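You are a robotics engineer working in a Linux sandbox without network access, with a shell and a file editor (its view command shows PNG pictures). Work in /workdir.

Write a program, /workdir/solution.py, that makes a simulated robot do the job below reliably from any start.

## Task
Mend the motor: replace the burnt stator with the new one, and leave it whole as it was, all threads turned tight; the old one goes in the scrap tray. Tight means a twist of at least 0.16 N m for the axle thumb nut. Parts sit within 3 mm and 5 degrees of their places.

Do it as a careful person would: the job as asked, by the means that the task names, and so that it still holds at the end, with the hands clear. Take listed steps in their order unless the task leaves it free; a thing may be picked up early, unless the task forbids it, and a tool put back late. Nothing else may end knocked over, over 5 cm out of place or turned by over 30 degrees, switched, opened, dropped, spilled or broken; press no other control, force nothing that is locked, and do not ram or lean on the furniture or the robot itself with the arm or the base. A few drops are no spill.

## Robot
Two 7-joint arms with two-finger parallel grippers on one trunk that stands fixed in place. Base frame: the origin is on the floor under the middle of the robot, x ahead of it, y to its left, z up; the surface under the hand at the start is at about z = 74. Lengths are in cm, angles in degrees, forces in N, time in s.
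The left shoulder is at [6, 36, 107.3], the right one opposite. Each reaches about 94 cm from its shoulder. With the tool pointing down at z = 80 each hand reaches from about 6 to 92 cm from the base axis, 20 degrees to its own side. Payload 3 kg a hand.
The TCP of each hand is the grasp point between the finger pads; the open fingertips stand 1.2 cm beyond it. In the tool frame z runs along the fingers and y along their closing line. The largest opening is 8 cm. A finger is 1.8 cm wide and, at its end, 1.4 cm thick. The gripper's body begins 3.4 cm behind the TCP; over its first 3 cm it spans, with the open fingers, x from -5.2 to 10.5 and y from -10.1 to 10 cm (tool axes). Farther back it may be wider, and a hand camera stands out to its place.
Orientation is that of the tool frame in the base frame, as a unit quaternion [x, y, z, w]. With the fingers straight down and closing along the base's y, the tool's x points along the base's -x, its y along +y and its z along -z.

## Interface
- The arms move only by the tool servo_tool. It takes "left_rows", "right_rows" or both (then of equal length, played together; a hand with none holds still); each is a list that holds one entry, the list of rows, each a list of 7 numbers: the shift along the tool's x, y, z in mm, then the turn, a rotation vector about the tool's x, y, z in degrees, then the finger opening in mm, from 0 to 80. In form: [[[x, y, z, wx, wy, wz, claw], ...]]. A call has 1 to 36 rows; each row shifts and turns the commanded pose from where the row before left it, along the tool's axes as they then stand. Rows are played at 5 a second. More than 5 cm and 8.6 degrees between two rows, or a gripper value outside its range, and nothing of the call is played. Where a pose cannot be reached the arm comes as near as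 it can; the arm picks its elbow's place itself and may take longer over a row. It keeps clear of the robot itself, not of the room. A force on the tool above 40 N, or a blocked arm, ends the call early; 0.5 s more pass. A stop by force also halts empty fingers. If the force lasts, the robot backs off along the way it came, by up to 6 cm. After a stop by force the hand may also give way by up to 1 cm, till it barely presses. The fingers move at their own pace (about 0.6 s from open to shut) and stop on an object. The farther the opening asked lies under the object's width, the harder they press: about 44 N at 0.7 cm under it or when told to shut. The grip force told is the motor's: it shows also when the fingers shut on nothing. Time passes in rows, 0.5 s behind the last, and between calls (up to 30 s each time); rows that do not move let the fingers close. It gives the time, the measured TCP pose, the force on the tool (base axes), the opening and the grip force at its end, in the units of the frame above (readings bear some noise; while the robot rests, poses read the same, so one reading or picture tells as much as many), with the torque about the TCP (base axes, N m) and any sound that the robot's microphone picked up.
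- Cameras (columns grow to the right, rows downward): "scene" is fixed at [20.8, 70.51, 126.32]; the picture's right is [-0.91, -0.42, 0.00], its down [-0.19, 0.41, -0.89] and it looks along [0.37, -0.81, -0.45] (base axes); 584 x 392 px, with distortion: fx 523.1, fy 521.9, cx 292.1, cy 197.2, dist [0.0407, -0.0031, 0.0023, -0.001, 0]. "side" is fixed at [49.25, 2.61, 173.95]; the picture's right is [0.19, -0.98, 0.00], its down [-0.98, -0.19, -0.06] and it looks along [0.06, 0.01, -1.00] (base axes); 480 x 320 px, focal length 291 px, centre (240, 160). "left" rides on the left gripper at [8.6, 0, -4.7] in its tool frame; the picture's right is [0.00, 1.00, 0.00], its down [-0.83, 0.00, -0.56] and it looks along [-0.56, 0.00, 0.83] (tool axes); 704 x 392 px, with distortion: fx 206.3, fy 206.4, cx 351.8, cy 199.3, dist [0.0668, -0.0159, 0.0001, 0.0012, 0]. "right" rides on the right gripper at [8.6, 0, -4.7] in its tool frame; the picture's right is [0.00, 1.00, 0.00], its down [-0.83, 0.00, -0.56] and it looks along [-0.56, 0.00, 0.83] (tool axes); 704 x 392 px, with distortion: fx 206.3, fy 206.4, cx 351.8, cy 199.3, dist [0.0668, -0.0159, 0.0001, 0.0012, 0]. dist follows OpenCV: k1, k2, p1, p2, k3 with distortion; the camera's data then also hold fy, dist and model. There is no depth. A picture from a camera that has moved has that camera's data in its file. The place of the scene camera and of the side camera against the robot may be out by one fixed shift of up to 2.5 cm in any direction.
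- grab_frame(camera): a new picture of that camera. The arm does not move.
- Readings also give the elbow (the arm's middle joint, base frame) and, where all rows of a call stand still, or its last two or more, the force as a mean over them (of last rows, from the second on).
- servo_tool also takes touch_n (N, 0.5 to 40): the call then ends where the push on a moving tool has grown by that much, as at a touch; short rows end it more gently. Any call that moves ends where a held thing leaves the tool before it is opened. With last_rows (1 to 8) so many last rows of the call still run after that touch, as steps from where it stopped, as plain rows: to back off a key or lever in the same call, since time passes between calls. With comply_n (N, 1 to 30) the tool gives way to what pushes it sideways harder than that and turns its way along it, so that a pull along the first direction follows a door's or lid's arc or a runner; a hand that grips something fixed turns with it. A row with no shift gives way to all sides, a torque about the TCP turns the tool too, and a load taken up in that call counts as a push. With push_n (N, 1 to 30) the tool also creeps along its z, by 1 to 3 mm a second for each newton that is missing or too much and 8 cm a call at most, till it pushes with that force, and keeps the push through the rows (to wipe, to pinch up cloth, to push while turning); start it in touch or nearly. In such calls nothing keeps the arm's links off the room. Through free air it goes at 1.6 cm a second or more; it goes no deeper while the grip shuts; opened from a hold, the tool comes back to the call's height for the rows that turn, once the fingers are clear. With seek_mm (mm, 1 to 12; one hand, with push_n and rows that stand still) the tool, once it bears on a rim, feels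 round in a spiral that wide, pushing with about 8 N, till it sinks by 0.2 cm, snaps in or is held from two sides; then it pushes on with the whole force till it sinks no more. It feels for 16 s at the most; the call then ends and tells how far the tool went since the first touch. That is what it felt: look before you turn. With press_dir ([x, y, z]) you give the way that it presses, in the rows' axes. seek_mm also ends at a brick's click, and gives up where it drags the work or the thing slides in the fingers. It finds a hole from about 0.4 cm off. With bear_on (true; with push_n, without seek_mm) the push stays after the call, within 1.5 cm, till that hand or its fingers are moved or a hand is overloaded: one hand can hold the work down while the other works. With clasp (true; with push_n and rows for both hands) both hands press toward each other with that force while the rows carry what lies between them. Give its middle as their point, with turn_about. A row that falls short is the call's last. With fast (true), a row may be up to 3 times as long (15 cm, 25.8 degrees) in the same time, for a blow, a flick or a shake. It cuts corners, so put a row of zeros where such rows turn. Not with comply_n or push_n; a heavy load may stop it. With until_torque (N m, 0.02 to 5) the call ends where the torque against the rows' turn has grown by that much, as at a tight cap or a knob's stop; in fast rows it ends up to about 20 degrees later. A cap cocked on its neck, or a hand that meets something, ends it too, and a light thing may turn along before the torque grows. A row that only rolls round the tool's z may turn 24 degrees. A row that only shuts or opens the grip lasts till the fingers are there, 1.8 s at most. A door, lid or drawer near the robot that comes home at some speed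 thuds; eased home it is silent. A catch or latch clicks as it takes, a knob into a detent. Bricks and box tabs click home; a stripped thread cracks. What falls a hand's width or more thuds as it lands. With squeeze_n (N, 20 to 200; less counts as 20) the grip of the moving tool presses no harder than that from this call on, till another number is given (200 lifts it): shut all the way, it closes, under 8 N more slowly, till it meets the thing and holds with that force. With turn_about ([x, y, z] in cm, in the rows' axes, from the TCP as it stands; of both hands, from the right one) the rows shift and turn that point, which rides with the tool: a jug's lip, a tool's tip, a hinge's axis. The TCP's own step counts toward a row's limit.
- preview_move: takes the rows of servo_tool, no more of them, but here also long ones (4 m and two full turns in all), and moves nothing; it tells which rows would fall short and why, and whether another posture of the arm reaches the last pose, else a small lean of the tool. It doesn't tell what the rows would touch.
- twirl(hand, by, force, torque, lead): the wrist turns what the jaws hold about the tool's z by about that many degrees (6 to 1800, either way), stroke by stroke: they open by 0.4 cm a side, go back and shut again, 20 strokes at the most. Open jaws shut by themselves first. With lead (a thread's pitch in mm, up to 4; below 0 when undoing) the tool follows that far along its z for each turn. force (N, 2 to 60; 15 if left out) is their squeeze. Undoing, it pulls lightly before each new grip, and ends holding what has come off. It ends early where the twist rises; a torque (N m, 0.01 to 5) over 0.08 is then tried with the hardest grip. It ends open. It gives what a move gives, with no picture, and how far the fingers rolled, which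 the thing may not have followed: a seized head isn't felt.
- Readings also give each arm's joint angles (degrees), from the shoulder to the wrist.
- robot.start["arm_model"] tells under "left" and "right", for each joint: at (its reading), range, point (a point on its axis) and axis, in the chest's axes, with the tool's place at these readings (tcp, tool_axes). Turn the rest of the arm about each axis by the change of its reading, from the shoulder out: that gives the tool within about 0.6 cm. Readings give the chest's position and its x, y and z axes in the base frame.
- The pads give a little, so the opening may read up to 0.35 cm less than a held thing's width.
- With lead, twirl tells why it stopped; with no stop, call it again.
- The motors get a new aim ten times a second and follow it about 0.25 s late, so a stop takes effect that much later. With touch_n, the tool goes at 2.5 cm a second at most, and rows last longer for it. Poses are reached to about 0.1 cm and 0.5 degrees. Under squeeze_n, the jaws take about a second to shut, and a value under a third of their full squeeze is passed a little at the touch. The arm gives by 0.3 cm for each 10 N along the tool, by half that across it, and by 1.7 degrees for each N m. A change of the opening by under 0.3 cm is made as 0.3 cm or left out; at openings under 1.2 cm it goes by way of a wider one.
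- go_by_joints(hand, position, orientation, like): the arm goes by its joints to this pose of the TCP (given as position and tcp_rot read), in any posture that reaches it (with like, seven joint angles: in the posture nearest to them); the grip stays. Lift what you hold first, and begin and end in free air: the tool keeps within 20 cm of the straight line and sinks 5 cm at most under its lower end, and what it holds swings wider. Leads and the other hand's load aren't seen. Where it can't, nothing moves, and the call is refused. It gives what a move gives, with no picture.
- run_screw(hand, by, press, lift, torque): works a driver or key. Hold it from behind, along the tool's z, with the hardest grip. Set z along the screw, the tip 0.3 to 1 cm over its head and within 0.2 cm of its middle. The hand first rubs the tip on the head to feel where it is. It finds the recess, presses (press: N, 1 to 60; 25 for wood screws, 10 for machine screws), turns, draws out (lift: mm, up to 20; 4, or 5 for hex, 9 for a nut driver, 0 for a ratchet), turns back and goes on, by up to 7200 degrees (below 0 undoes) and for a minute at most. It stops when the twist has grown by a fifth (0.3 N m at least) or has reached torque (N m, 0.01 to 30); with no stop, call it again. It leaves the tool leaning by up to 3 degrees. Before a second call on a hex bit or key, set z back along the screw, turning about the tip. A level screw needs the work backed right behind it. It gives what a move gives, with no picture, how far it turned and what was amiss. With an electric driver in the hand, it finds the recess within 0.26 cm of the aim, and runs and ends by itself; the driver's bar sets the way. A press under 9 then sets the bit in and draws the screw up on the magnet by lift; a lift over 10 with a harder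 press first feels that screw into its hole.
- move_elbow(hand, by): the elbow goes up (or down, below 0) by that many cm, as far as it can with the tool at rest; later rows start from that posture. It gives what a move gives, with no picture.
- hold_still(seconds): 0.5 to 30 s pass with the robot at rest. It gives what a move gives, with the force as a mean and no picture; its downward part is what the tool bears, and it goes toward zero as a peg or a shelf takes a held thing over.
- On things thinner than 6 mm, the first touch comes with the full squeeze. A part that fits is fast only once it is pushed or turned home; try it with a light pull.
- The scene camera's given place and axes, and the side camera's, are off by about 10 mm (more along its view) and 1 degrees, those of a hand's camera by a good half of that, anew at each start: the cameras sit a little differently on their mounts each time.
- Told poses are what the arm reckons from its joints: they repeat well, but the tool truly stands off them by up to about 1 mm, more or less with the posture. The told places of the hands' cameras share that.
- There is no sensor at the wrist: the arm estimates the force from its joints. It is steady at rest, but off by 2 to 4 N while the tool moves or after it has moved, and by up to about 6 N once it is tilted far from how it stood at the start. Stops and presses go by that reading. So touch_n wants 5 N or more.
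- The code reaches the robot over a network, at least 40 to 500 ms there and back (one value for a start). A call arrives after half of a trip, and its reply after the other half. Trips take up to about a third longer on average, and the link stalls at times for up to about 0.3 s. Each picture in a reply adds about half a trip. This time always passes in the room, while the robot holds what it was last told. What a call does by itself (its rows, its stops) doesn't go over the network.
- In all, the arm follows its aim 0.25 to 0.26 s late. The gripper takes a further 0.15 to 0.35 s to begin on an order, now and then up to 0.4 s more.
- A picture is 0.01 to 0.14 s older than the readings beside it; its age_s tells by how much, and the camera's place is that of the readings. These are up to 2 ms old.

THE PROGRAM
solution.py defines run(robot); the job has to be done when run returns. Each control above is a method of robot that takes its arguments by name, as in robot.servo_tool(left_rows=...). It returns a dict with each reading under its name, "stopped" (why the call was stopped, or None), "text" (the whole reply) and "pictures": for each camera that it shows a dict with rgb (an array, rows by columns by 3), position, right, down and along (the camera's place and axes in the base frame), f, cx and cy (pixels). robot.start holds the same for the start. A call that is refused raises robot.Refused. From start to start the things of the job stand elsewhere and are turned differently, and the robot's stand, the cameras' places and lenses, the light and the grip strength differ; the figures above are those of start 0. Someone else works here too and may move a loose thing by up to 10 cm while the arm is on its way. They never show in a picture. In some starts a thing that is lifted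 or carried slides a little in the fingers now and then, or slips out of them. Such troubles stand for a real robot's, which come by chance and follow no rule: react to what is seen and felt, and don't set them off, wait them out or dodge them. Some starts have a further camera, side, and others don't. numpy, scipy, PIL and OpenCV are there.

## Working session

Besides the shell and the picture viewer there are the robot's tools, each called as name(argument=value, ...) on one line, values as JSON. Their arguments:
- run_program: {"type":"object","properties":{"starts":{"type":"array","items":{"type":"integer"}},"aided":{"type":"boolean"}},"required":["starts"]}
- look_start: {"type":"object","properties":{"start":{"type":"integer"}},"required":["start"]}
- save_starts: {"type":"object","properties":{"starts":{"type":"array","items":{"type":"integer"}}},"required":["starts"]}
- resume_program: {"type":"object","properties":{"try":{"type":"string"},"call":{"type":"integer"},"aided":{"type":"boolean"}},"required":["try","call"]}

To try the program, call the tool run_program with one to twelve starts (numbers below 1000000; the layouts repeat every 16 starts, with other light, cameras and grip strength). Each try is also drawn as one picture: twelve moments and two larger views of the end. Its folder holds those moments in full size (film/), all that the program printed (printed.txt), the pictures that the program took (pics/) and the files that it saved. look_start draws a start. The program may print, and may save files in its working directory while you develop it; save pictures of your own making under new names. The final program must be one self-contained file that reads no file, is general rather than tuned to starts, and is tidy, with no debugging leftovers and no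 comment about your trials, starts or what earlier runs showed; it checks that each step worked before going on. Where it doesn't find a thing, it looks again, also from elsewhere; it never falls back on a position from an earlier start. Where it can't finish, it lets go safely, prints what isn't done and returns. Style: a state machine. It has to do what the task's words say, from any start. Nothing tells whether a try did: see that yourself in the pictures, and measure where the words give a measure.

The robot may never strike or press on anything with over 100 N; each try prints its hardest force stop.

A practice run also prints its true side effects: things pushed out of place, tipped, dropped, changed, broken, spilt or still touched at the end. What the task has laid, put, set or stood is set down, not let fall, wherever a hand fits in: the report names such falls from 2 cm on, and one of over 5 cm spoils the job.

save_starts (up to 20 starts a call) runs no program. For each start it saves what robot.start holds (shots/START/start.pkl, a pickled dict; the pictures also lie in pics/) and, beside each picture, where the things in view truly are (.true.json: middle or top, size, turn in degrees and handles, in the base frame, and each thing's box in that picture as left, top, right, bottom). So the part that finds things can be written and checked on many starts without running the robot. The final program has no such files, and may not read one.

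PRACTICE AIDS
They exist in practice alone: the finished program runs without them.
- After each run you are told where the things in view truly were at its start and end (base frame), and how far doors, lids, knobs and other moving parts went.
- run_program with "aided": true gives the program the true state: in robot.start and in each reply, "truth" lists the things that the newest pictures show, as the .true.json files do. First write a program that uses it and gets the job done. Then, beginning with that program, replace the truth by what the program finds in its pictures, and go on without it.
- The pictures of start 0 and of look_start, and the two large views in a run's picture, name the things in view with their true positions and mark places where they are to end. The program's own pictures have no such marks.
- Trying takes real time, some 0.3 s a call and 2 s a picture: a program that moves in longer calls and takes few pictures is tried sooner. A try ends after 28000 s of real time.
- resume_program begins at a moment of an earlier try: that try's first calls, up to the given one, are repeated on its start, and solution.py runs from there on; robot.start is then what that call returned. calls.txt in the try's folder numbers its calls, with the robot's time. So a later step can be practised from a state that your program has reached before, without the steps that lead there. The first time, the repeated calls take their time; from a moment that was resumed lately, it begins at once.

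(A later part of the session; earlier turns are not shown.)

```bash
cd /workdir; cat src/f_job.py
```

```text
# ---------------------------------------------------------------- the job

HOVER = 4.2             # a hand waits this far over a grasp or a set-down: above all loose things
CLEARANCE = 1.3         # room kept on the way from place to place
LEANS = range(-30, 50, 3)
SLACKS = ((1.0, 0.0), (0.6, 1.5), (0.35, 4.0))      # gap beside each open finger, and its cost
SURVEYS = ((48, 20), (58, 16), (38, 24), (50, 32))
LOOKOUTS = ((0, 0), (-20, 0), (0, -22), (0, 22), (-20, -22), (-20, 22), (12, -30), (12, 30), (-34, 0))
NUT_SHUT, NUT_OPEN = 2.0, 3.7
NUT_REST = 8.62         # height at which the nut rests on the start of the thread
NUT_TWIST = 0.16        # N m
NUT_FLAT = 0.0104       # m: the lever with which the nut's corners prise the fingers apart
MOST_TURNS = 11
MOST_STEPS, MOST_SETBACKS = 150, 14


class Job:
    """The state machine. Each state does one step, checks it, and returns the next state."""

    def __init__(self, robot):
        self.robot = robot
        self.arms = [Arm(robot, side) for side in ("left", "right")]
        self.bench = Bench()
        self.burnt, *self.rebuilt = self.bench.parts
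        self.nut = self.rebuilt[-1]
        self.main = None        # the arm that works at the axle
        self.arm = None         # the arm that is out over the table
        self.part = None        # the part being dealt with
        self.last_seen = None   # where to begin looking for it
        self.just_found = None  # the part that was looked at closely since the last grasp
        self.misses = []        # the grasps tried in vain since the last one that held
        self.tight = False

    def work(self):
        state, setbacks = self.survey, 0
        for _ in range(MOST_STEPS):
            try:
                state = state()
            except (Trouble, self.robot.Refused) as trouble:
                print(f"Setback in '{state.__name__}' ({self.part.name if self.part else 'stand'}): {trouble}")
                setbacks += 1
                state = self.recover if self.main else self.survey
            if state is None:
                return
            if setbacks > MOST_SETBACKS:
                break
        self.give_up()

    # ------------------------------------------------------------ states

    def survey(self):
        """Find the leaflet, the stand and the tray roughly, from high up."""
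        bench, middle = self.bench, np.array([72.0, 0.0, TABLE_ABOUT])
        for x, y in SURVEYS:
            for arm in self.arms:
                arm.move((x, y * arm.outwards, TABLE_ABOUT + 34, 0, 0))
            bench.overviews = views = [arm.look() for arm in self.arms]
            (score, leaflet), = search(views, LEAFLET_MARKS, middle, 50, 0.5, range(-60, 61, 3))
            bench.leaflet = leaflet if score > 0.36 else bench.leaflet
            (score, stand), = search(views, MOTOR_MARKS, middle, 50, 0.5, range(-90, 90, 4), bench.hidden())
            bench.stand = stand if score > 0.35 else bench.stand
            (score, tray), = search(views, TRAY_MARKS, middle, 50, 0.5, range(-90, 90, 5), bench.hidden())
            bench.tray = tray if score > 0.43 else bench.tray
            if None not in (bench.leaflet, bench.stand, bench.tray):
                break
        if None in (bench.stand, bench.tray):
            raise Trouble("the stand or the tray is not to be seen")
        return self.measure

    def measure(self):
        """Measure the stand by sight and touch, with the arm that is nearer to it."""
        bench = self.bench
        arm = min(self.arms, key=lambda arm: apart(arm.shoulder, bench.stand.origin))
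        self.switch_to(arm)
        views = self.calibrate(SLIDING_TURNING)
        views.append(self.look_from(bench.stand.origin, 12.5, 0))
        above = np.array([*bench.stand.origin, 0, 0]) + (self.nut.seat + self.nut.height + FINGERTIP) * UP
        arm.grip(0)
        touched = not arm.feel(above - 1.5 * UP, 5, 0.1)
        rise = arm.tool.origin[2] - above[2]
        arm.send(arm.rows_to(arm.pose + 2 * UP) + arm.rows_grip(8))
        if not touched:
            raise Trouble("the nut is not where it was seen")
        bench.stand.origin[2] += rise
        bench.stand, share = fit(views, motor_outline, bench.stand, SLIDING_TURNING, (5, 3, 2, 1.5), MOUNT_SPREAD)
        if share < 0.55:
            raise Trouble("the stand's outline does not fit the pictures")
        if bench.leaflet is not None:
            (_, bench.leaflet), = search(views[:2], LEAFLET_MARKS, np.array([*bench.leaflet.origin[:2], bench.table]),
                                         3, 0.2, bench.leaflet.yaw + np.arange(-7, 8))
        bench.spot_tray(views[:2], bench.tray.origin, 4)
        for part in (self.burnt, *self.rebuilt[1:]):
            part.frame = bench.on_axle(part.seat, bench.stand.yaw + part.home)
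        self.main, self.last_seen = arm, bench.stand.origin
        return self.choose

    def choose(self):
        """Decide from where the parts are what comes next."""
        bench, stack = self.bench, self.bench.stack()
        missing = [part for part in bench.parts if part.frame is None]
        if missing:
            self.part = missing[0]
            return self.find
        askew = list(filter(bench.is_askew, bench.parts))
        if askew:
            self.part = askew[0]
            return self.pick
        if stack != self.rebuilt[:len(stack)] or not all(bench.is_seated(p) or p is self.nut for p in stack):
            self.part = stack[-1]
            return self.unscrew if self.part is self.nut else self.pick
        if not bench.in_tray(self.burnt.frame.origin, self.burnt.radius):
            self.part = self.burnt
            return self.pick
        if len(stack) < len(self.rebuilt):
            self.part = self.rebuilt[len(stack)]
            return self.pick
        self.part = self.nut
        return self.inspect if self.tight else self.screw_down

    def find(self):
        """Look round one place after another, and look closely at whatever might be the part."""
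        bench, part, ruled_out = self.bench, self.part, []
        for focus in (self.last_seen, *(bench.stand.origin + (x, y, 0) for x, y in LOOKOUTS)):
            suspects = bench.suspects(part, self.look_round(focus, 16), focus, 19)
            fresh = (place for _, place in suspects if all(np.linalg.norm(place - old) > 2 for old in ruled_out))
            for place in islice(fresh, 3):
                part.frame = bench.identify(part, self.look_round(place, place[2] - bench.table + 7), place)
                if part.frame is not None:
                    self.just_found = part
                    return self.choose
                ruled_out.append(place)
        raise Trouble("it is not to be found")

    def unscrew(self):
        """Turn the nut stroke by stroke till it follows a light pull."""
        arm, nut = self.use(self.main), self.nut
        self.tight = False
        low, high = self.stroke()
        self.go_round_nut(low)
        for _ in range(int(MOST_TURNS * 360 / (high - low))):
            self.turn_nut(high - low)
            if not self.nut_is_threaded():
                return self.lift()
            arm.send(arm.rows_grip(NUT_OPEN) + arm.rows_round(nut.frame.origin, low - high))
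        raise Trouble("it does not come off")

    def pick(self):
        """Take a part from the axle or from where it lies."""
        bench, part = self.bench, self.part
        trusted = bench.is_on_axle(part) or part is self.just_found
        self.just_found = None
        pose, opening, arm = self.plan_grasp()
        self.use(arm)
        self.misses.append(pose)
        self.travel(pose + HOVER * UP, opening)
        if not trusted:
            change = self.look_again()
            if change is None:
                self.misses.pop()
                return self.choose
            pose = pose + change
            arm.move(pose + HOVER * UP)
        if not arm.feel(pose, 8):
            raise Trouble("the fingers met something on the way down")
        arm.settle(pose)
        arm.grip(0 if bench.is_askew(part) else part.width - 0.8, bearing=True)
        self.check_grip()
        self.misses.clear()
        return self.lift()

    def carry(self):
        """Decide where the part in the hand goes."""
        if self.destination(self.arm, self.arm.held) is None:
            return self.park
        return self.scrap if self.part is self.burnt else self.fit_on

    def park(self):
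        """Lay the part on a free piece of the table."""
        pose, opening = self.plan_parking()
        square = (tool_frame(pose) @ self.arm.held).tilt < 8
        self.travel(pose + HOVER * UP)
        self.set_down(pose, opening)
        self.part.frame = self.bench.spot(self.part, [self.arm.look()], self.last_seen, 2) if square else None
        return self.choose

    def scrap(self):
        """Lay the burnt stator in the tray."""
        arm, bench = self.arm, self.bench
        pose, opening = self.destination(arm, arm.held)
        self.travel(pose + HOVER * UP)
        planned = bench.tray
        self.find_tray(arm.look())
        if apart(bench.tray.origin, planned.origin) > 0.5 or abs(wrap(bench.tray.yaw - planned.yaw, 180)) > 8:
            return self.carry
        self.travel(pose + HOVER * UP)
        self.set_down(pose, opening)
        self.check_scrap()
        return self.choose

    def fit_on(self):
        """Put the part over the axle and feel it down to its seat."""
        arm, bench, part = self.arm, self.bench, self.part
        pose, opening = self.destination(arm, arm.held)
        self.travel(pose + (AXLE_TOP + CLEARANCE + 0.1 - part.seat) * UP)
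        view = arm.look()
        if not self.measure_load(view) or self.destination(arm, arm.held) is None:
            return self.park
        stand, share = fit([view], stand_outline, bench.stand, SLIDING, (3, 2, 1.5))
        if share < 0.3 or apart(stand.origin, bench.stand.origin) > 0.3:
            stand = bench.stand
        turn = wrap(stand.yaw + part.home - (arm.aim @ arm.held).yaw) if part.period == 360 else 0.0
        rest = NUT_REST if part is self.nut else part.seat
        for tweak in (0, 2.5, -2.5):
            seated = placing(part, arm.held, stand.origin + (0, 0, rest), pose[3] + turn + tweak)
            arm.settle(seated + (part.seat + part.entry + 0.3 - rest) * UP)
            arm.feel(seated - 0.1 * UP, 6, 0.15, bearing=True)
            if arm.tool.origin[2] - seated[2] > 0.2:
                arm.press(8, seek_mm=4)
            self.check_grip()
            if arm.tool.origin[2] - seated[2] < 0.2:
                break
        else:
            raise Trouble("it does not go over the axle")
        if part is self.nut:
            return self.start_thread
        if part.push:
            arm.press(part.push)
        self.let_go(opening)
        part.frame = bench.spot(part, [arm.look()], bench.stand.origin, 1)
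        return self.choose

    def start_thread(self):
        """Give the nut, which rests on the axle's tip, its first turn."""
        arm, nut = self.arm, self.nut
        nut.frame = self.bench.on_axle(NUT_REST, (arm.tool @ arm.held).yaw)
        self.turn_nut(self.turn_range()[0] - arm.pose[3], press=0.12)
        if not self.nut_is_threaded():
            raise Trouble("its thread does not take")
        arm.held = None
        arm.grip(NUT_OPEN, bearing=True)
        return self.choose

    def screw_down(self):
        """Run the nut down stroke by stroke, till it bears a measured twist."""
        arm, bench, nut = self.use(self.main), self.bench, self.nut
        turns = 0
        while not self.tight:
            if turns > MOST_TURNS:
                raise Trouble("it does not get tight")
            low, high = self.stroke()
            self.go_round_nut(high)
            free = self.turn_nut(low - high, press=0.08, until_torque=2.5 * NUT_TWIST)
            arm.grip(NUT_OPEN, bearing=True)
            turns += max(high - arm.pose[3], 45) / 360
            if not free or nut.frame.origin[2] < bench.table + nut.seat + 0.01:
                self.tight = self.nut_resists()
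        self.let_go(NUT_OPEN)
        nut.frame = bench.spot(nut, [arm.look()], bench.stand.origin, 1)
        if nut.frame is None:
            raise Trouble("it is not to be seen on the axle")
        return self.choose if bench.is_seated(nut) else self.unscrew

    def inspect(self):
        """Look the work over once more, and take the hands away."""
        self.use(self.main)
        self.part = self.burnt
        self.check_scrap()
        if self.burnt.frame is None or not self.bench.in_tray(self.burnt.frame.origin, self.burnt.radius):
            return self.choose
        self.switch_to(None)
        print("The motor is mended: new stator in, nut tight, burnt stator in the tray.")
        return None

    def recover(self):
        """Get the hand clear after a setback, and find out what became of the part."""
        arm, part = self.arm, self.part
        if arm.held is not None and not self.is_gripping():
            self.last_seen, arm.held = arm.tool.origin, None
        elif part.frame is not None:
            self.last_seen = part.frame.origin
        part.frame = None
        self.tight &= part is not self.nut
        if arm.held is None and arm.gap > arm.opening + 0.15:
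            arm.grip(arm.gap + 1.2, bearing=True)
        rise = np.clip(self.bench.table + 12 - arm.pose[2], 0, None if self.near_axle() else HOVER)
        arm.move(arm.pose + rise * UP, 0.7)
        return self.choose if arm.held is None else self.park

    def give_up(self):
        """Lay down what is held, take the hands away, and say what is left to do."""
        steps = (self.recover, self.park, lambda: self.switch_to(None)) if self.main else ()
        for step in steps:
            try:
                if step != self.park or self.arm.held is not None:
                    step()
            except (Trouble, self.robot.Refused) as trouble:
                print(f"Could not tidy up: {trouble}")
        stack = self.bench.stack() if self.main else []
        left = [f"{part.name} not fitted" for part in self.rebuilt if part not in stack or self.burnt in stack]
        if self.burnt.frame is None or not self.bench.in_tray(self.burnt.frame.origin):
            left.append("burnt stator not in the tray")
        print("NOT DONE:", ", ".join(left + ["nut not tight"] * (not self.tight)) or "last check failed")

    # ------------------------------------------------------------ moving about

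    def switch_to(self, arm):
        """Make way for an arm by drawing the other one back; with None, draw both back."""
        for other in self.arms:
            if other is not arm and apart(other.pose, other.rest) > 1:
                self.arm = other
                self.travel(other.rest)
        self.arm = arm or self.arm

    def use(self, arm):
        self.switch_to(arm)
        if not arm.calibrated:
            self.calibrate(FIXED)
        return arm
< truncated lines 319-372 >
...   def cost(arm):
            return 5 * (arm is not self.arm) + max((apart(pose, place) for pose in poses(arm)), default=0) - 20 * len(poses(arm))

        arm = self.use(min(self.arms, key=cost))
        return [self.look_from(place, height, pose[3]) for pose in poses(arm)[::-1 if arm.pose[3] > 0 else 1]]

    def calibrate(self, spread):
        """Fit the camera's mount, and as far as `spread` allows the stand, to views from three sides."""
        arm, bench = self.arm, self.bench
        views = [bench.overviews[self.arms.index(arm)], self.look_from(bench.stand.origin, 24, 0)]
        if any(spread):
            (_, bench.stand), = search(views[1:], MOTOR_MARKS, bench.stand.origin, 5, 0.5,
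                                       bench.stand.yaw + np.arange(-12, 13, 3))
        bench.stand, _ = fit(views, plate_outline, bench.stand, spread, (12, 8, 5), MOUNT_SPREAD)
        views += [self.look_from(bench.stand.origin, 14.5, yaw * arm.outwards) for yaw in (65, -90)]
        bench.stand, _ = fit(views, plate_outline, bench.stand, spread, (30, 20, 12, 8, 5), MOUNT_SPREAD)
        if any(spread):
            bench.stand = max((bench.stand, bench.stand @ Frame.at(0, 0, 0, 180)),
                              key=lambda stand: fit(views, stand_outline, stand, FIXED, (2.5,))[1])
        bench.stand, share = fit(views, stand_outline, bench.stand, spread, (4, 3, 2), MOUNT_SPREAD)
        if share < 0.5:
            arm.mount[:] = 0
            raise Trouble("the stand's outline does not fit the pictures")
        arm.calibrated = True
        return views

    # ------------------------------------------------------------ planning

    def is_next(self, part):
        stack = [other for other in self.bench.stack() if other is not part]
        return stack + [part] == self.rebuilt[:len(stack) + 1]

    def destination(self, arm, held):
        """The pose and opening at which an arm can leave the part where it belongs now; else None."""
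        bench, part = self.bench, self.part
        if part is self.burnt:
            spots = [(np.hypot(x, y), bench.tray.outward((x, y, TRAY_FLOOR)))
                     for x, y in product((0, -1.5, 1.5), (0, -2.2, 2.2))]
            return self.plan_set_down(arm, held, spots, bench.tray.yaw + np.arange(-360, 360, 15))
        if arm is not self.main or not self.is_next(part):
            return None
        seat = bench.on_axle(part.seat, bench.stand.yaw + part.home)
        home = (seat @ held.inverse() @ DOWN).yaw
        yaws = self.turn_range()[1:] if part is self.nut else home + np.arange(-360, 361, part.period)
        poses = [placing(part, held, seat.origin, yaw) for yaw in yaws]
        return bench.roomiest([((abs(pose[3]) + 2 * abs(wrap(pose[3] - home))) / 60, pose, part.width + 1.6)
                               for pose in poses if abs(pose[4]) < 3 and arm.reaches(pose, 0.2)], bench.backdrop())

    def plan_set_down(self, arm, held, spots, yaws):
        """The best pose and opening for laying the part on one of the spots; on its rim it has to be taken again."""
        bench, part, options = self.bench, self.part, []
        solids, (_, tilt) = bench.solids(but=part), release_lean(held)
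        for (cost, place), yaw in product(spots, yaws):
            pose = placing(part, held, place, yaw)
            again = (*pose[:2], place[2] + 1.8, yaw, LEAN_RANGE[int(tilt < 0)])
            if arm.reaches(pose) and (abs(tilt) < 45 or arm.reaches(again, 2) and bench.room(solids, again, 8) > 0.5):
                options += [(cost + abs(yaw) / 60 + extra, pose, part.width + 2 * slack) for slack, extra in SLACKS]
        return bench.roomiest(options, solids)

    def plan_parking(self):
        """A pose and opening for laying the part down near by, with room round it, for the arm that needs it next."""
        arm, bench, part = self.arm, self.bench, self.part
        taker = self.main
        if part is self.burnt:
            taker = min(self.arms, key=lambda arm: apart(arm.shoulder, bench.tray.origin))
        places = bench.stand.origin + [(x, y, 0) for x in range(-32, 13, 2) for y in range(-32, 33, 2)]
        ways = np.linspace((*arm.pose[:2], bench.table), places, 10) + (0, 0, 0.5)
        gaps = np.min([solid.distance(ways.reshape(-1, 3)) for solid in bench.solids(but=part)], axis=0)
        gaps = gaps.reshape(10, -1) - part.radius
        over_things, gaps = (gaps < 1.5).mean(axis=0), gaps[-1]
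        costs = (np.hypot(*(places[:, :2] - arm.pose[:2]).T) * (0.25 + 0.5 * over_things)
                 + np.maximum(7 - gaps, 0) * 1.5 + 8 * ~bench.is_bare_table(places, part.radius + 6.5))
        usable = (gaps > 2.5) & bench.is_bare_table(places, part.radius + 2.5)
        spots = [(cost, place) for cost, place in zip(costs[usable], places[usable])
                 if not bench.in_tray(place) and all(a.reaches((*place, 0, 0), 3) for a in (arm, taker))]
        plan = self.plan_set_down(arm, arm.held, sorted(spots, key=lambda spot: spot[0])[:25], range(-180, 181, 30))
        if plan is None:
            raise Trouble("there is no free place for it")
        return plan

    def grasps(self):
        """The ways in which the fingers can lie round the part: (cost, pose, width across)."""
        bench, part = self.bench, self.part
        on_axle, askew, points = bench.is_on_axle(part), bench.is_askew(part), part.frame.outward(part.skin())
        middle, third = points.mean(axis=0), part.flats[1] / 3
        for flat, off in product(part.flat_yaws(), (0,) if on_axle else (0, -third, third)):
            yaw = flat + off
            skew = abs(tool_frame((0, 0, 0, yaw, 0)).axes[:, 1] @ part.frame.axes[:, 2])
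            width = part.width * np.sqrt(1 - min(skew, 1) ** 2) + part.height * skew
            for lean in (0,) if on_axle or skew > 0.35 else LEANS:
                release, tilt = release_lean(tool_frame((0, 0, 0, yaw, lean)).inverse() @ part.frame)
                undone = min(abs(tilt), 60 + abs(abs(tilt) - 90)) + 20 * skew if skew <= 0.35 else 140 - 20 * skew
                cost = (abs(lean) + abs(release)) / 8 + abs(yaw) / 60 + undone + 3 * (off != 0 and not askew)
                deep = max(middle[2] + 0.55, points[:, 2].min() + 0.13 + tip_depth(lean))
                shallow = middle[2] + 0.1 + tip_depth(lean)
                for share in (0,) if on_axle else (0, 0.5, 1):
                    pose = np.array([*middle[:2], deep + share * (shallow - deep), yaw, lean])
                    missed = sum((np.abs(pose - miss) < (0.6, 0.6, 0.2, 20, 10)).all() for miss in self.misses)
                    yield cost + 9 * share + 12 * missed, pose, width

    def plan_grasp(self):
        """The pose, opening and arm that take the part with most room, and if they can straight to its place."""
        bench, part = self.bench, self.part
        on_axle, options, onward = bench.is_on_axle(part), [], {}
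        for (cost, pose, width), arm in product(self.grasps(), self.arms):
            if not arm.reaches(pose, 0.2 if on_axle and arm is self.main else 0.6):
                continue
            key = (arm, pose[3] if part.period == 360 else None) if pose[4] == 0 and not bench.is_askew(part) else None
            if key not in onward:
                onward[key] = key and self.destination(arm, tool_frame(pose).inverse() @ part.frame)
            cost += 2 * (arm is not self.main) + (7 if onward[key] is None else abs(onward[key][0][3]) / 60)
            options += [(cost + extra, pose, width + 2 * slack, arm) for slack, extra in SLACKS]
        plan = bench.roomiest(options, bench.backdrop() if on_axle else bench.solids(but=part))
        if plan is None:
            raise Trouble("no hand has room to take it")
        return plan

    # ------------------------------------------------------------ handling

    def is_gripping(self):
        return self.arm.opening + 0.3 < self.arm.gap < np.hypot(2 * self.part.radius, self.part.height)

    def check_grip(self):
        if not self.is_gripping():
            raise Trouble("it is not between the fingers")

    def look_again(self):
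        """How the pose of a grasp changes by a look from right over the part; None if that is too much."""
        part, planned = self.part, self.part.frame
        self.last_seen = planned.origin
        part.frame = self.bench.spot(part, [self.arm.look()], planned.origin, 13)
        if part.frame is None:
            return None
        shift, turn = part.frame.origin - planned.origin, wrap(part.frame.yaw - planned.yaw, part.period)
        return np.array([*shift, turn, 0]) if np.linalg.norm(shift) < 0.35 and abs(turn) < 6 else None

    def lift(self):
        """Raise the part that the fingers have shut on, till it is clear of the axle or of the loose things."""
        arm, bench, part = self.arm, self.bench, self.part
        askew, points, rise = bench.is_askew(part), part.frame.outward(part.skin()), HOVER
        if apart(points.mean(axis=0), bench.stand.origin) < part.radius + 1.5:
            rise = bench.table + AXLE_TOP + CLEARANCE + 0.2 - points[:, 2].min()
        arm.held, part.frame = arm.tool.inverse() @ part.frame, None
        arm.held.origin[1] = 0
        arm.move(arm.pose + rise * UP, 0.6)
        self.check_grip()
        return self.park if askew else self.carry

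    def measure_load(self, view):
        """Find how the part sits in the fingers; False if it does not sit square."""
        arm = self.arm
        guess = arm.tool @ arm.held
        _, frame = self.bench.confirm(self.part, [view], guess, FLOATING)
        if frame is not None and abs(frame.origin[2] - guess.origin[2]) < 0.15:
            _, frame = self.bench.confirm(self.part, [view], guess, SLIDING)
        if frame is not None:
            arm.held = Frame(arm.tool.inward(frame.origin), arm.tool.axes.T @ frame.axes)
        return frame is not None

    def set_down(self, pose, opening):
        arm = self.arm
        if arm.feel(pose + 1.1 * UP, 6):
            arm.feel(pose - 0.6 * UP, 5, 0.14, bearing=True)
        self.check_grip()
        if arm.tool.origin[2] > pose[2] + 1.4:
            self.bench.clutter.append(Solid.cylinder(Frame.at(*pose[:2], self.bench.table), 3, 0, 2.5))
            raise Trouble("something lies under it")
        self.let_go(opening)

    def let_go(self, opening):
        """Open the fingers and rise from the part."""
        arm = self.arm
        if arm.held is not None:
            self.part.frame = Frame.at(*arm.tool.outward(arm.held.origin), (arm.tool @ arm.held).yaw)
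        self.last_seen, arm.held = self.part.frame.origin, None
        arm.grip(opening, bearing=True)
        arm.send(arm.rows_to(arm.pose + 1.5 * UP, 0.5) + arm.rows_to(arm.pose + (HOVER - 1.5) * UP, 1.4)
                 + arm.rows_rest(1))

    def find_tray(self, view):
        """Measure the tray again, since it is loose and may have been moved."""
        bench = self.bench
        if bench.spot_tray([view], bench.tray.origin, 12):
            return
        for x, y in LOOKOUTS[:4]:
            if bench.spot_tray([self.look_from(bench.tray.origin + (x / 2, y / 2, 0), 20, 0)], bench.tray.origin, 25):
                return
        raise Trouble("the tray is not to be seen")

    def check_scrap(self):
        view = self.look_from(self.bench.tray.origin + (4, 0, 0), 14, 0)
        self.find_tray(view)
        self.last_seen = self.bench.tray.origin
        self.burnt.frame = self.bench.spot(self.burnt, [view], self.last_seen, 13)

    # ------------------------------------------------------------ the nut

    def turn_range(self):
        """The lowest and highest yaw between which the main hand turns freely over the axle."""
        bench, arm = self.bench, self.main
        place = bench.on_axle(self.nut.seat + GRIP).origin
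        ends = []
        for step in (-5, 5):
            yaw = middle = round(arm.bearing(place) / 2)
            while abs(yaw - middle) < 110 and arm.reaches((*place, yaw + step, 0), 0) and bench.room(
                    bench.backdrop(), (*place, yaw + step, 0), NUT_OPEN) > 1.5:
                yaw += step
            ends.append(yaw)
        return ends

    def stroke(self):
        """The lowest and highest yaw of a stroke, both with the fingers on the nut's flats."""
        low, high = self.turn_range()
        yaws = [yaw for yaw in self.nut.flat_yaws() if low <= yaw <= high]
        if len(yaws) < 2:
            raise Trouble("the hand has no room to turn")
        return yaws[0], yaws[-1]

    def go_round_nut(self, yaw):
        """Bring the open fingers round the nut on the axle, at a yaw."""
        arm, nut = self.arm, self.nut
        pose = np.array([*nut.frame.origin, yaw, 0]) + (GRIP - 0.05) * UP
        if np.linalg.norm(arm.pose[:3] - pose[:3]) < 0.6:
            arm.send(arm.rows_round(nut.frame.origin, yaw - arm.pose[3]) + arm.rows_to(pose))
            return
        self.travel(pose + 2.5 * UP, NUT_OPEN)
        if not arm.feel(pose, 8):
            raise Trouble("the fingers met something on the way down")
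        arm.settle(pose)

    def turn_nut(self, turn, press=0.0, **options):
        """Shut the fingers and turn the nut along its thread; False if the turn was stopped."""
        arm, nut = self.arm, self.nut
        before = arm.pose[3]
        rows = arm.rows_grip(NUT_SHUT) + arm.rows_to(arm.pose - press * UP)
        done = arm.send(rows + arm.rows_round(nut.frame.origin, turn, PITCH * turn / 360), True, **options)
        self.check_grip()
        turn = arm.pose[3] - before
        height = max(nut.seat, nut.frame.origin[2] - self.bench.table + PITCH * turn / 360)
        nut.frame = self.bench.on_axle(height, nut.frame.yaw + turn)
        return done

    def nut_is_threaded(self):
        """Whether the nut holds against a light pull."""
        arm = self.arm
        before = arm.tool.origin[2]
        arm.send(arm.rows_to(arm.pose + 0.35 * UP), bearing=True)
        threaded = arm.tool.origin[2] - before < 0.15
        arm.send(arm.rows_to(arm.pose - 0.35 * UP), bearing=True)
        return threaded

    def nut_resists(self):
        """Turn the nut on in small steps; whether it bears the twist that it needs.

        The wrist's torque is only an estimate, so the fingers have to tell the same: their
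        squeeze gives the twist at which the nut stays behind and prises them apart.
        """
        arm = self.arm
        self.go_round_nut(self.stroke()[1])
        idle, at_wrist, narrowest, twist = arm.read("moment")[2], 0.0, np.inf, 0.0
        for step in (0, *[7.5] * 8):
            self.turn_nut(-step)
            at_wrist = max(at_wrist, arm.read("moment")[2] - idle)
            narrowest = min(narrowest, arm.gap)
            if arm.gap > narrowest + 0.07:
                twist = min(at_wrist, arm.read("grasp_force") * NUT_FLAT)
            if twist > 1.25 * NUT_TWIST:
                break
        arm.grip(NUT_OPEN, bearing=True)
        return twist > 1.25 * NUT_TWIST


def run(robot):
    Job(robot).work()
```

```bash
cd /workdir; sed -n 315,376p src/f_job.py; cat dev/suffix.py; cat dev/toss2.py; cat dev/ed.py; cat dev/lg.sh
```

```text
        self.switch_to(arm)
        if not arm.calibrated:
            self.calibrate(FIXED)
        return arm

    def near_axle(self):
        return apart(self.arm.pose, self.bench.stand.origin) < 4

    def load(self):
        return np.zeros((0, 3)) if self.arm.held is None else self.arm.held.outward(self.part.skin())

    def cleared(self, pose, opening, room):
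        """A pose, raised till the hand and its load have that much room."""
        pose, solids = np.array(pose, float), self.bench.solids()
        while pose[2] < self.bench.table + 34 and self.bench.room(
                solids, self.arm.within_reach(pose), opening, self.load()) < room:
            pose[2] += 0.7
        return pose

    def travel(self, goal, opening=None):
        """Go to a pose over whatever stands between. A load is carried low."""
        arm = self.arm
        opening = arm.opening if opening is None else opening
        arm.tuck_elbow()
        start, change, laden = arm.pose, goal - arm.pose, arm.held is not None
        count = int(max(np.hypot(*change[:2]) / (2 if laden else 3), np.hypot(*change[3:]) / 7) + 0.9)
        if count:
            way = start + change * np.linspace(0, 1, count + 1)[:, None]
            way[:, 2] = (min if laden else max)(start[2], goal[2])
            heights = np.array([self.cleared(pose, max(opening, arm.gap), CLEARANCE)[2] for pose in way])
            heights[[0, -1]] = np.maximum(heights[[0, -1]], (start[2], goal[2]))
            heights = np.minimum(np.maximum.accumulate(heights), np.maximum.accumulate(heights[::-1])[::-1])
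            steps = np.abs(np.subtract.outer(np.arange(count + 1), np.arange(count + 1)))
            way[:, 2] = (heights - 1.5 * np.maximum(steps - 1, 0)).max(axis=1)
            way = [arm.within_reach(pose) for pose in way]
            if way[0][2] > start[2] + 0.1:
                arm.move(way[0], 2.5)
            arm.opening = opening
            if not arm.send([row for pose in way[1:] for row in arm.rows_to(pose, 4)] + arm.rows_rest(1)):
                raise Trouble("the hand met something on its way")
        arm.opening = opening
        if np.abs(goal - arm.pose).max() > 0.01 or not laden and abs(arm.gap - opening) > 0.3:
            arm.move(goal, 2.0)
        if laden:
            self.check_grip()

    def look_from(self, place, height, yaw):
        pose = self.cleared((*place[:2], self.bench.table + height, yaw, 0), 8, 1.9)
        self.travel(self.arm.within_reach(pose), 8 if self.arm.held is None else None)
        return self.arm.look()

    def look_round(self, place, height):
        """Pictures of a place from three sides, with the arm that is out if it reaches."""
        def poses(arm):
            upright = [arm.within_reach((*place[:2], self.bench.table + height, yaw, 0)) for yaw in (-90, 0, 90)]
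            return [pose for pose in upright if arm.reaches(pose, 0)]

        def cost(arm):
            return 5 * (arm is not self.arm) + max((apart(pose, place) for pose in poses(arm)), default=0) - 20 * len(poses(arm))

        arm = self.use(min(self.arms, key=cost))
        return [self.look_from(place, height, pose[3]) for pose in poses(arm)[::-1 if arm.pose[3] > 0 else 1]]


# ======== dev only ========
import pickle, time as _time
np.set_printoptions(precision=2, suppress=True, linewidth=220)
_J = {}
import builtins as _b
_log = open('log.txt', 'w')
def print(*a):
    _b.print(*a, file=_log, flush=True)
    if str(a[0]).startswith(('NOT DONE', 'END', 'Could')): _b.print(str(a[0])[:70])
_NAMES = {'bell': 'motor bell', 'collar': 'brass collar', 'thumb nut': 'axle thumb nut', 'burnt stator': 'burnt stator', 'new stator': 'new stator'}
class _Spy:
    def __init__(s, robot): s._r = robot; s.n = 0; s.t = 0; s.truth = {}; s.last = None
    def __getattr__(s, k):
        f = getattr(s._r, k)
        if k in ('start', 'Refused'): return f
        def g(**kw):
            r = f(**kw); s.n += 1; s.t = r.get('time', s.t); s.last = r
            if k == 'grab_frame': s.truth = {o['name']: o for o in r.get('truth') or [] if 'centre' in o}
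            heard = [l for l in r['text'].split('\n') if l.startswith('heard')]
            if heard or (r.get('stopped') and 'as much as was asked' not in r['stopped'] and 'it sank and' not in r['stopped']): print('      [%d] %s %s' % (s.n, (r.get('stopped') or '')[:110], heard or ''))
            return r
        return g
def _tr(part):
    o = _J['spy'].truth.get(_NAMES[part.name])
    return None if o is None else (o['centre'][:2], o['foot_top_z'][0], o['yaw'], o['tilt'])
def _fr(f): return None if f is None else '%s y%.1f t%.0f' % (f.origin, f.yaw, f.tilt)
_look = Arm.look
def look(self):
    v = _look(self); spy = _J['spy']; job = _J['job']; r = spy.last
    pic = dict(r['pictures'][self.side])
    pickle.dump(dict(pic=pic, p=self.tool.origin, q=self.read('tcp_rot'), gap=self.gap, truth=r.get('truth'), mount=self.mount.copy(), state=_J.get('state'), part=job.part and job.part.name, side=self.side,
                     held=None if self.held is None else (self.held.origin, self.held.axes), stand=None if job.bench.stand is None else (job.bench.stand.origin, job.bench.stand.yaw),
                     tray=job.bench.tray and (job.bench.tray.origin, job.bench.tray.yaw), leaflet=job.bench.leaflet and (job.bench.leaflet.origin, job.bench.leaflet.yaw),
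                     known={p.name: p.frame and (p.frame.origin, p.frame.axes) for p in job.bench.parts}), open('v%03d.pkl' % spy.n, 'wb'))
    return v
Arm.look = look
def _wrap(cls, name, after):
    f = getattr(cls, name)
    def g(self, *a, **k):
        r = f(self, *a, **k); after(self, r, *a, **k); return r
    g.__name__ = name
    setattr(cls, name, g)
def _state(name):
    f = getattr(Job, name)
    def g(self):
        _J['state'] = name
        if name not in ('choose', 'carry'): print('[%d t%.0f] %s %s' % (_J['spy'].n, _J['spy'].t, name, self.part.name if self.part else ''))
        return f(self)
    g.__name__ = name
    setattr(Job, name, g)
for _n in _STATES if '_STATES' in globals() else 'survey measure choose find unscrew pick carry park scrap fit_on start_thread screw_down inspect recover'.split(): _state(_n)
_wrap(Job, 'measure', lambda s, r: print('   stand', _fr(s.bench.stand), 'tray', _fr(s.bench.tray), 'leaflet', _fr(s.bench.leaflet), s.arm.side, s.arm.mount, 'range', s.turn_range()))
_wrap(Job, 'plan_grasp', lambda s, r: print('   grasp', r[0], r[1], r[2].side))
_wrap(Job, 'plan_parking', lambda s, r: print('   parking', r[0], r[1]))
_wrap(Bench, 'spot', lambda s, r, part, *a: print('   spot v%03d' % _J['spy'].n, part.name, _fr(r), 'T', _tr(part)))
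_wrap(Bench, 'spot_tray', lambda s, r, *a: print('   tray v%03d' % _J['spy'].n, r, _fr(s.tray), 'T', [(o['centre'][:2], o['yaw']) for k, o in _J['spy'].truth.items() if k == 'scrap tray']))
_wrap(Bench, 'identify', lambda s, r, part, v, p: print('   identify v%03d' % _J['spy'].n, part.name, 'at', p, '->', _fr(r), 'T', _tr(part)))
_ml = Job.measure_load
def measure_load(self, view):
    h = self.arm.held; r = _ml(self, view); g = self.arm.held
    st, sh = fit([view], stand_outline, self.bench.stand, SLIDING, (3, 2, 1.5))
    print('   load v%03d' % _J['spy'].n, r, h.origin, '->', g.origin, 'turn %.1f' % wrap(g.yaw - h.yaw), _fr(self.arm.tool @ g), 'T', _tr(self.part), 'stand d', (st.origin - self.bench.stand.origin)[:2], '%.2f' % sh, 'yaw %.0f gap %.2f' % (self.arm.pose[3], self.arm.gap))
    return r
Job.measure_load = measure_load
def _felt(s, r, pose, force, step=0.4, bearing=False):
    if not r and step > 0.2: print('   feel', r, 'at', s.tool.origin, 'under %.2f' % (s.tool.outward(s.held.origin)[2] - _J['job'].bench.table if s.held else 0), 'F', s.read('wrist_force'))
_wrap(Arm, 'feel', _felt)
_wrap(Job, 'nut_is_threaded', lambda s, r: (not r or _J['state'] != 'unscrew') and print('   threaded', r, 'h %.2f' % (s.nut.frame.origin[2] - s.bench.table)))
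_wrap(Job, 'turn_nut', lambda s, r, *a, **k: r or print('   turn stopped h %.2f' % (s.nut.frame.origin[2] - s.bench.table), 'gap', s.arm.gap, 'M', s.arm.read('moment')))
_wrap(Job, 'nut_resists', lambda s, r: print('   resists', r))
_tn = Job.turn_nut
def turn_nut(self, turn, *a, **k):
    r = _tn(self, turn, *a, **k)
    if abs(turn) < 8: print('     step M %.2f gap %.2f F %.0f' % (self.arm.read('moment')[2], self.arm.gap, self.arm.read('grasp_force')))
    return r
Job.turn_nut = turn_nut
_wrap(Arm, 'press', lambda s, r, f, **k: print('   press', f, s.read('wrist_force'), s.tool.origin, 'under %.2f' % (s.tool.outward(s.held.origin)[2] - _J['job'].bench.table), [l[-24:] for l in s.reading['text'].split('\n') if 'first touch' in l]))
_te = Arm.tuck_elbow
def tuck_elbow(self):
    e = np.array(self.read('elbow')); off = apart(e, self.shoulder) * np.sin(np.radians(self.bearing(e) - self.bearing(self.pose)))
    _te(self)
    if abs(off) > 9: print('   elbow', self.side, '%.0f' % off, e, '->', self.read('elbow'))
Arm.tuck_elbow = tuck_elbow
def run(robot):
    _J['spy'] = _Spy(robot); _J['job'] = Job(_J['spy']); t = _time.process_time()
    _J['job'].work()
    print('END calls %d t %.0f cpu %.0f' % (_J['spy'].n, _J['spy'].t, _time.process_time() - t))

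# ======== toss harness: recovery test ========
import random
MOST_STEPS, MOST_SETBACKS = 400, 25
def toss(self, mode, rnd):
    arm, bench, part = self.arm, self.bench, self.part
    S = bench.stand.origin
    if mode == 'stand':
        ang = np.radians(rnd.choice([180, 180, 180, 130, 230, 90, 270]) + rnd.uniform(-20, 20)); d = rnd.uniform(0.3, 6.5)
        z = bench.table + AXLE_TOP + 1.4 + 1.5
        self.travel(np.array([S[0], S[1], z, np.clip(arm.pose[3], -90, 90), 0]))
        u = np.array([np.cos(ang), np.sin(ang), 0, 0, 0])
        arm.move(arm.pose + max(0, d - 2.5) * u)
        arm.opening = min(8, part.width + 2); arm.held = None
        arm.send(arm.rows_to(arm.pose + min(d, 2.5) * 1.6 * u, min(d, 2.5) / 2) + arm.rows_rest(3))
    else:
        pose, _ = self.plan_parking()
        yaw = rnd.choice([-80, -60, 60, 80]); lean = rnd.uniform(80, 88)
        h = {'rim': 5.5, 'flip': 8}[mode] + part.radius
        self.travel(np.array([pose[0] - 2, pose[1], bench.table + 14, yaw, 0]))
        try:
            arm.move(np.array([pose[0] - 2, pose[1], bench.table + 14, yaw, lean]))
            arm.feel(np.array([pose[0] - 2, pose[1], bench.table + h, yaw, lean]), 8, 1.0)
        except Trouble as e: print('   toss', e)
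        arm.opening = min(8, part.width + 2); arm.held = None
        arm.send(arm.rows_rest(6), True)
        arm.move(np.array([*arm.pose[:2], bench.table + 16, *arm.pose[3:]])); arm.move(np.array([*arm.pose[:4], 0]))
    self.last_seen = arm.tool.origin
_lift = Job.lift
def lift(self):
    nxt = _lift(self)
    rnd = _J.setdefault('rnd', random.Random(int(self.arms[0].shoulder[2] * 1e4 + self.bench.stand.origin[0] * 1e5)))
    done = _J.setdefault('tossed', set())
    if self.part.name not in done and nxt != self.park and rnd.random() < 0.6:
        done.add(self.part.name); mode = rnd.choice(['stand', 'stand', 'stand', 'flip'])
        print('TOSS', self.part.name, mode)
        toss(self, mode, rnd)
        raise Lost('tossed')
    return nxt
Job.lift = lift
def sub(f,a,b,n=1):
    s=open(f).read(); assert s.count(a)>=1,(f,a); assert n!=1 or s.count(a)==1,(f,a,s.count(a)); open(f,'w').write(s.replace(a,b))
def between(f,a,b,new):
    s=open(f).read(); i=s.index(a); j=s.index(b,i) if b else len(s); open(f,'w').write(s[:i]+new+s[j:])
A,B,C,D,E_,F=['/workdir/src/%s.py'%n for n in('a_base','b_models','c_vision','d_arm','e_scene','f_job')]
#!/bin/bash
grep -v "step M\|   spot\|   tray\|   press\|threaded\|resists\|   elbow\|turn stopped\|   load\|   stand" runs/$1/log.txt | sed 's/  */ /g; s/array//g' | cut -c1-${2:-150}
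```

```bash
cd /workdir; ls runs | tail -30; cat dev/k7.py dev/k8.py dev/k9.py; cat dev/L.py
```

```text
018_start15
018_start28
018_start3
018_start32
018_start42
018_start53
018_start6
018_start8
018_start9
019_start11
020_start11
021_start11
022_start16
022_start17
022_start19
022_start21
022_start23
022_start30
022_start31
022_start33
022_start34
022_start35
022_start36
022_start41
023_start16
023_start19
023_start23
023_start30
023_start34
023_start36
exec(open('dev/k2.py').read().split(chr(10)+"if __name__")[0])
import re
def idcases(pattern,limit=14):
    out=[]
    for r in sorted(glob.glob('runs/'+pattern)):
        files=sorted(glob.glob(r+'/v*.pkl'),key=lambda f:int(f.split('/v')[-1][:-4])); nums=[int(f.split('/v')[-1][:-4]) for f in files]; neg=[]
        for l in open(r+'/log.txt'):
            m=re.match(r'\s*identify v(\d+) (.*) at \[(.*?)\] -> (.*) T (.*)',l)
            if not m: continue
            n=int(m[1]); at=np.array(m[3].split(),float); T=eval(m[5]); i=nums.index(n)
            fs=[f for f in files[i-2:i+1] if apart(pickle.load(open(f,'rb'))['p'],at)<3 and pickle.load(open(f,'rb'))['p'][2]<at[2]+12.5]
            pos=T is not None and apart(T[0],at)<2.6
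            key=(m[2],pos,tuple(np.round(at/1.0)))
            if key in neg or not fs: continue
            neg.append(key)
            if pos or sum(not k[1] for k in neg)<=limit: out.append((r[5:],n,m[2],at,fs,T,pos))
    return out
if __name__=='__main__':
    out=idcases('023_*')
    for r,p,far,close,T in cases():
        if close: out.append(('022_'+r,0,p,np.array(T['centre'])+(.1,-.1,.3),[v.path for v in close],(T['centre'][:2],0,0,T['tilt']),True))
    pickle.dump(out,open('tmp/id.pkl','wb')); print(len(out),sum(o[-1] for o in out))
exec(open('dev/k2.py').read().split(chr(10)+"if __name__")[0])
from multiprocessing import Pool
cv2.setNumThreads(1)
C=pickle.load(open('tmp/id.pkl','rb'))
def one(c):
    r,n,p,at,fs,T,pos=c; vs=[RV(f) for f in fs]; b,P=bench_of(vs[0],p); part=P[p]
    sus=[s for s in b.suspects(part,vs,at,1.5) if abs(s[1][2]-at[2])<2]
    col,mid=sus[0] if sus else (0,at)
    f,sh=fit_tumbled(vs,part,mid)
    return col,mid,f.origin,f.axes,sh
if __name__=='__main__':
    pickle.dump(Pool(2).map(one,C),open('tmp/idfit.pkl','wb'))
exec(open('dev/k2.py').read().split(chr(10)+"if __name__")[0])
C=pickle.load(open('tmp/id.pkl','rb')); R=pickle.load(open('tmp/idfit.pkl','rb')); ims=[]; rows=[]
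for (r,n,p,at,fs,T,pos),(col,mid,o,ax,sh) in zip(C,R):
    vs=[RV(f) for f in fs]; b,P=bench_of(vs[0],p); part=P[p]; f=Frame(o,ax)
    pts=f.outward(part.skin()); gap=min(pts[:,2].min()-b.table,*(s.distance(pts).min() for s in b.solids(but=part)))
    each=[fit([v],part.outline,f,FIXED,(1.5,))[1] for v in vs]
    chance=np.mean([fit(vs,part.outline,Frame(o+d,ax),FIXED,(1.5,))[1] for d in .25*np.array([(1,1,0),(-1,1,0),(1,-1,0),(-1,-1,0)])])
    rows.append((p,pos,'%s %4d %-12s %s T%3s n%d col %.2f sh %.2f min %.2f chance %.2f gap %5.2f tilt %3.0f h %.1f'%(r[-2:],n,p,'POS' if pos else 'neg',T[3] if pos else '',len(vs),col,sh,min(each),chance,gap,f.tilt,pts[:,2].mean()-b.table),sh))
    if pos and sh<.62 or (not pos and sh>.58): 
        for v in vs: ims.append(cv2.putText(cv2.resize(show(v,part.outline,f,4),(170,170)),'%s %d %s'%(r[-2:],n,'P' if pos else 'n'),(2,14),0,.5,(0,0,255)))
for p,pos,s,sh in sorted(rows):
    if (pos and sh<.8) or (not pos and sh>.45): print(s)
tile(ims[:54],1530)
import sys,glob,pickle,os,time
exec(''.join(open(f).read() for f in sorted(glob.glob('/workdir/src/[a-f]_*.py'))))
np.set_printoptions(precision=2,suppress=True,linewidth=200)
def load(n): return pickle.load(open(n+'.pkl','rb'))
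def fingers_of(d):
    T=Frame(d['p'],Rotation.from_quat(d['q']).as_matrix()); g=d['gap']/2
    return [T.outward(np.array([(x,s*(g+y),z) for x in(-1.1,1.1) for y,z in((-.2,1.4),(1.6,1.4),(-.2,-1.1),(2.9,-2),(2.9,-4),(.5,-4))])) for s in(1,-1)]
def V(n,mount):
    d=load(n); v=View(d['pic'],mount,fingers_of(d)); v.rgb=d['pic']['rgb']; v.T={o['name']:o for o in d.get('truth') or [] if 'centre' in o}; v.d=d; return v
def draw(v,pts,k=3,pad=10):
    px=v.project(pts); lo=np.clip(px.min(0)-pad,0,(690,380)).astype(int); hi=np.clip(px.max(0)+pad,lo+8,(704,392)).astype(int)
    im=np.clip(v.image*200,0,255).astype(np.uint8)
    im=cv2.resize(im[lo[1]:hi[1],lo[0]:hi[0],::-1],None,fx=k,fy=k,interpolation=cv2.INTER_CUBIC)
    for p in px: cv2.circle(im,tuple(np.round(((p-lo+.5)*k-.5)*16).astype(int)),16,(0,255,0),-1,cv2.LINE_AA,4)
    return im
def show(v,outline,f,k=3,pad=10): return draw(v,f.outward(np.vstack([e[0] for e in outline(f.inward(v.camera.origin))])),k,pad)
def tile(ims,W=1600,name='tmp/a.png'):
    rows=[[]];w=0
    for im in ims:
        im=im[:,:W]
        if w+im.shape[1]>W: rows.append([]);w=0
        rows[-1].append(im);w+=im.shape[1]
    out=np.zeros((sum(max(i.shape[0] for i in r) for r in rows),W,3),np.uint8);y=0
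    for r in rows:
        x=0
        for i in r: out[y:y+i.shape[0],x:x+i.shape[1]]=i;x+=i.shape[1]
        y+=max(i.shape[0] for i in r)
    cv2.imwrite(name,out)
NAMES={'bell':'motor bell','collar':'brass collar','thumb nut':'axle thumb nut','burnt stator':'burnt stator','new stator':'new stator'}
def RV(path):
    d=pickle.load(open(path,'rb')); T=Frame(d['p'],Rotation.from_quat(d['q']).as_matrix())
    v=View(d['pic'],d['mount'].copy(),[T.outward(p) for p in finger_skins(d['gap'])]); v.d=d; v.tool=T; v.rgb=d['pic']['rgb']; v.path=path
    v.T={o['name']:o for o in d.get('truth') or [] if 'centre' in o}; v.state=d['state']; v.part=d['part']
    v.held=d['held'] and Frame(*d['held']); v.stand=d['stand'] and Frame.at(*d['stand'][0],d['stand'][1])
    return v
def RUN(r): return [RV(p) for p in sorted(glob.glob('/workdir/runs/%s/v*.pkl'%r))]
PARTS={p.name:p for p in make_parts()}
```

```bash
cd /workdir; grep -n -B3 "fell short" runs/023_start*/log.txt | cut -c1-200 | head -60; echo; grep -n -A12 "fit_on collar" runs/023_start23/log.txt | cut -c1-260 | head -60
```

```text
runs/023_start19/log.txt-16-   parking [ 77.35 -11.03  75.38 -30.    -0.31] 3.62
runs/023_start19/log.txt-17-Setback in 'pick' (collar): row 1 steps farther than a row can; nothing moved
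runs/023_start19/log.txt-18-[104 t188] recover collar
runs/023_start19/log.txt:19:Setback in 'recover' (collar): the arm fell short of its pose
--
runs/023_start19/log.txt-34-   identify v142 bell at [ 48.2  -27.88  74.87] -> [ 48.09 -27.83  76.31] y171.7 t177 T ([48.1, -27.8], 74.0, -156.0, 180)
runs/023_start19/log.txt-35-[142 t254] pick bell
runs/023_start19/log.txt-36-   grasp [ 48.03 -27.82  75.71  -3.28 -30.  ] 7.617242099800261 right
runs/023_start19/log.txt:37:Setback in 'pick' (bell): the arm fell short of its pose
--
runs/023_start19/log.txt-51-   identify v188 bell at [ 48.4  -26.45  76.07] -> None T ([46.7, -26.5], 72.9, -91.0, 90)
runs/023_start19/log.txt-52-   elbow right -15 [ 32.21 -41.2  126.11] -> [30.6, -37.3, 128.79]
runs/023_start19/log.txt-53-   elbow right -18 [ 33.32 -43.6  123.6 ] -> [30.9, -37.9, 128.39]
runs/023_start19/log.txt:54:Setback in 'find' (bell): the arm fell short of its pose
--
runs/023_start19/log.txt-1018-   spot v3308 bell None T ([46.7, -26.5], 72.9, -91.0, 90)
runs/023_start19/log.txt-1019-   identify v3308 bell at [70.22 17.43 75.27] -> None T ([46.7, -26.5], 72.9, -91.0, 90)
runs/023_start19/log.txt-1020-   elbow left 11 [ 34.02  39.08 123.69] -> [34.02, 39.08, 123.69]
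runs/023_start19/log.txt:1021:Setback in 'find' (bell): the arm fell short of its pose
--
runs/023_start30/log.txt-35-   grasp [61.49 11.   75.4  -0.12  0.  ] 6.6 left
runs/023_start30/log.txt-36-   spot v155 burnt stator [61.51 11.04 74.  ] y-0.1 t0 T ([61.5, 11.0], 74.0, -90.0, 0)
runs/023_start30/log.txt-37-TOSS burnt stator stand
runs/023_start30/log.txt:38:Setback in 'pick' (burnt stator): the arm fell short of its pose
--
runs/023_start34/log.txt-301-   grasp [ 70.49 -16.04  82.4   22.5    0.  ] 3.62 right
runs/023_start34/log.txt-302-TOSS collar flip
runs/023_start34/log.txt-303-   parking [54.42 -6.04 75.37  0.    0.  ] 3.62
runs/023_start34/log.txt:304:   toss the arm fell short of its pose

71:[243 t447] fit_on collar
72-   load v246 False [-0.02  0.    1.43] -> [-0.02  0.    1.43] turn 0.0 [75.48 -0.96 84.28] y0.1 t0 T ([75.5, -1.0], 84.3, 78.0, 0) stand d [-0.02  0.02] 0.82 yaw 68 gap 1.68
73-[246 t450] park collar
74-   parking [ 59.4  -11.01  75.38   0.    -0.03] 3.62
75-   spot v254 collar [ 59.34 -10.95  73.95] y-67.4 t0 T ([59.4, -11.0], 74.0, 36.0, 0)
76-[254 t464] pick collar
77-   grasp [ 59.34 -10.95  75.35   0.12   0.  ] 3.62 right
78-   spot v256 collar [ 59.37 -10.95  73.95] y-67.4 t0 T ([59.4, -11.0], 74.0, 36.0, 0)
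79:[264 t476] fit_on collar
80-   load v267 False [-0.04  0.    1.34] -> [-0.04  0.    1.34] turn 0.0 [75.38 -0.96 84.27] y0.2 t0 T ([75.4, -0.9], 84.4, 103.0, 0) stand d [-0.03 -0.02] 0.80 yaw 67 gap 1.68
81-[267 t480] park collar
82-   parking [ 59.38 -11.01  75.29   0.    -0.11] 3.62
83-   spot v275 collar [ 59.46 -10.98  73.95] y-67.4 t0 T ([59.5, -11.0], 74.0, 35.0, 0)
84-[275 t494] pick collar
85-   grasp [ 59.46 -10.98  75.35   0.12   0.  ] 3.62 right
86-   spot v277 collar [ 59.43 -10.99  73.95] y-67.4 t0 T ([59.5, -11.0], 74.0, 35.0, 0)
87:[285 t507] fit_on collar
88-   load v288 False [-0.07  0.    1.4 ] -> [-0.07  0.    1.4 ] turn 0.0 [75.43 -1.05 84.23] y0.4 t1 T ([75.5, -1.0], 84.3, 102.0, 1) stand d [-0.01  0.01] 0.79 yaw 67 gap 1.68
89-[288 t510] park collar
90-   parking [ 59.35 -11.01  75.35   0.     0.  ] 3.62
91-      [290] stopped in row 11 (right hand): the held thing left the tool; the commanded pose is now the measured one 
92-Setback in 'park' (collar): it slipped from the fingers
93-[290 t515] recover collar
94-[291 t517] find collar
95-   spot v299 collar [ 59.35 -10.92  73.95] y0.1 t0 T ([59.4, -10.9], 74.0, 20.0, 0)
96-   identify v299 collar at [ 59.32 -10.94  74.85] -> [ 59.35 -10.92  73.95] y0.1 t0 T ([59.4, -10.9], 74.0, 20.0, 0)
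97-[299 t528] pick collar
98-   grasp [ 59.35 -10.92  75.35 -22.42   0.  ] 3.62 right
99:[306 t540] fit_on collar
100-   load v309 True [0.   0.   1.38] -> [-0.06  0.01  1.38] turn 0.0 [75.45 -1.06 84.34] y0.1 t0 T ([75.5, -1.1], 84.4, 20.0, 0) stand d [ 0.02 -0.01] 0.82 yaw -23 gap 1.71
101-   spot v314 collar [75.42 -1.01 80.95] y0.1 t0 T ([75.5, -1.1], 81.0, 20.0, 0)
102-[314 t552] pick thumb nut
103-   grasp [61.41 -1.   75.35 -0.15  0.  ] 4.52 right
104-   spot v317 thumb nut [61.44 -1.   73.95] y-112.7 t0 T ([61.5, -1.0], 74.0, 157.0, 0)
105-[325 t567] fit_on thumb nut
106-   load v328 True [-0.03  0.    1.42] -> [-0.14  0.04  1.67] turn 0.0 [75.34 -0.96 84.  ] y11.0 t1 T ([75.5, -1.0], 84.1, -79.0, 0) stand d [-0.   -0.01] 0.81 yaw 123 gap 2.52
107-[331 t576] start_thread thumb nut
108-   threaded True h 8.55
109-[335 t582] screw_down thumb nut
110-     step M -0.02 gap 2.69 F 40
111-     step M 0.05 gap 2.69 F 40
```

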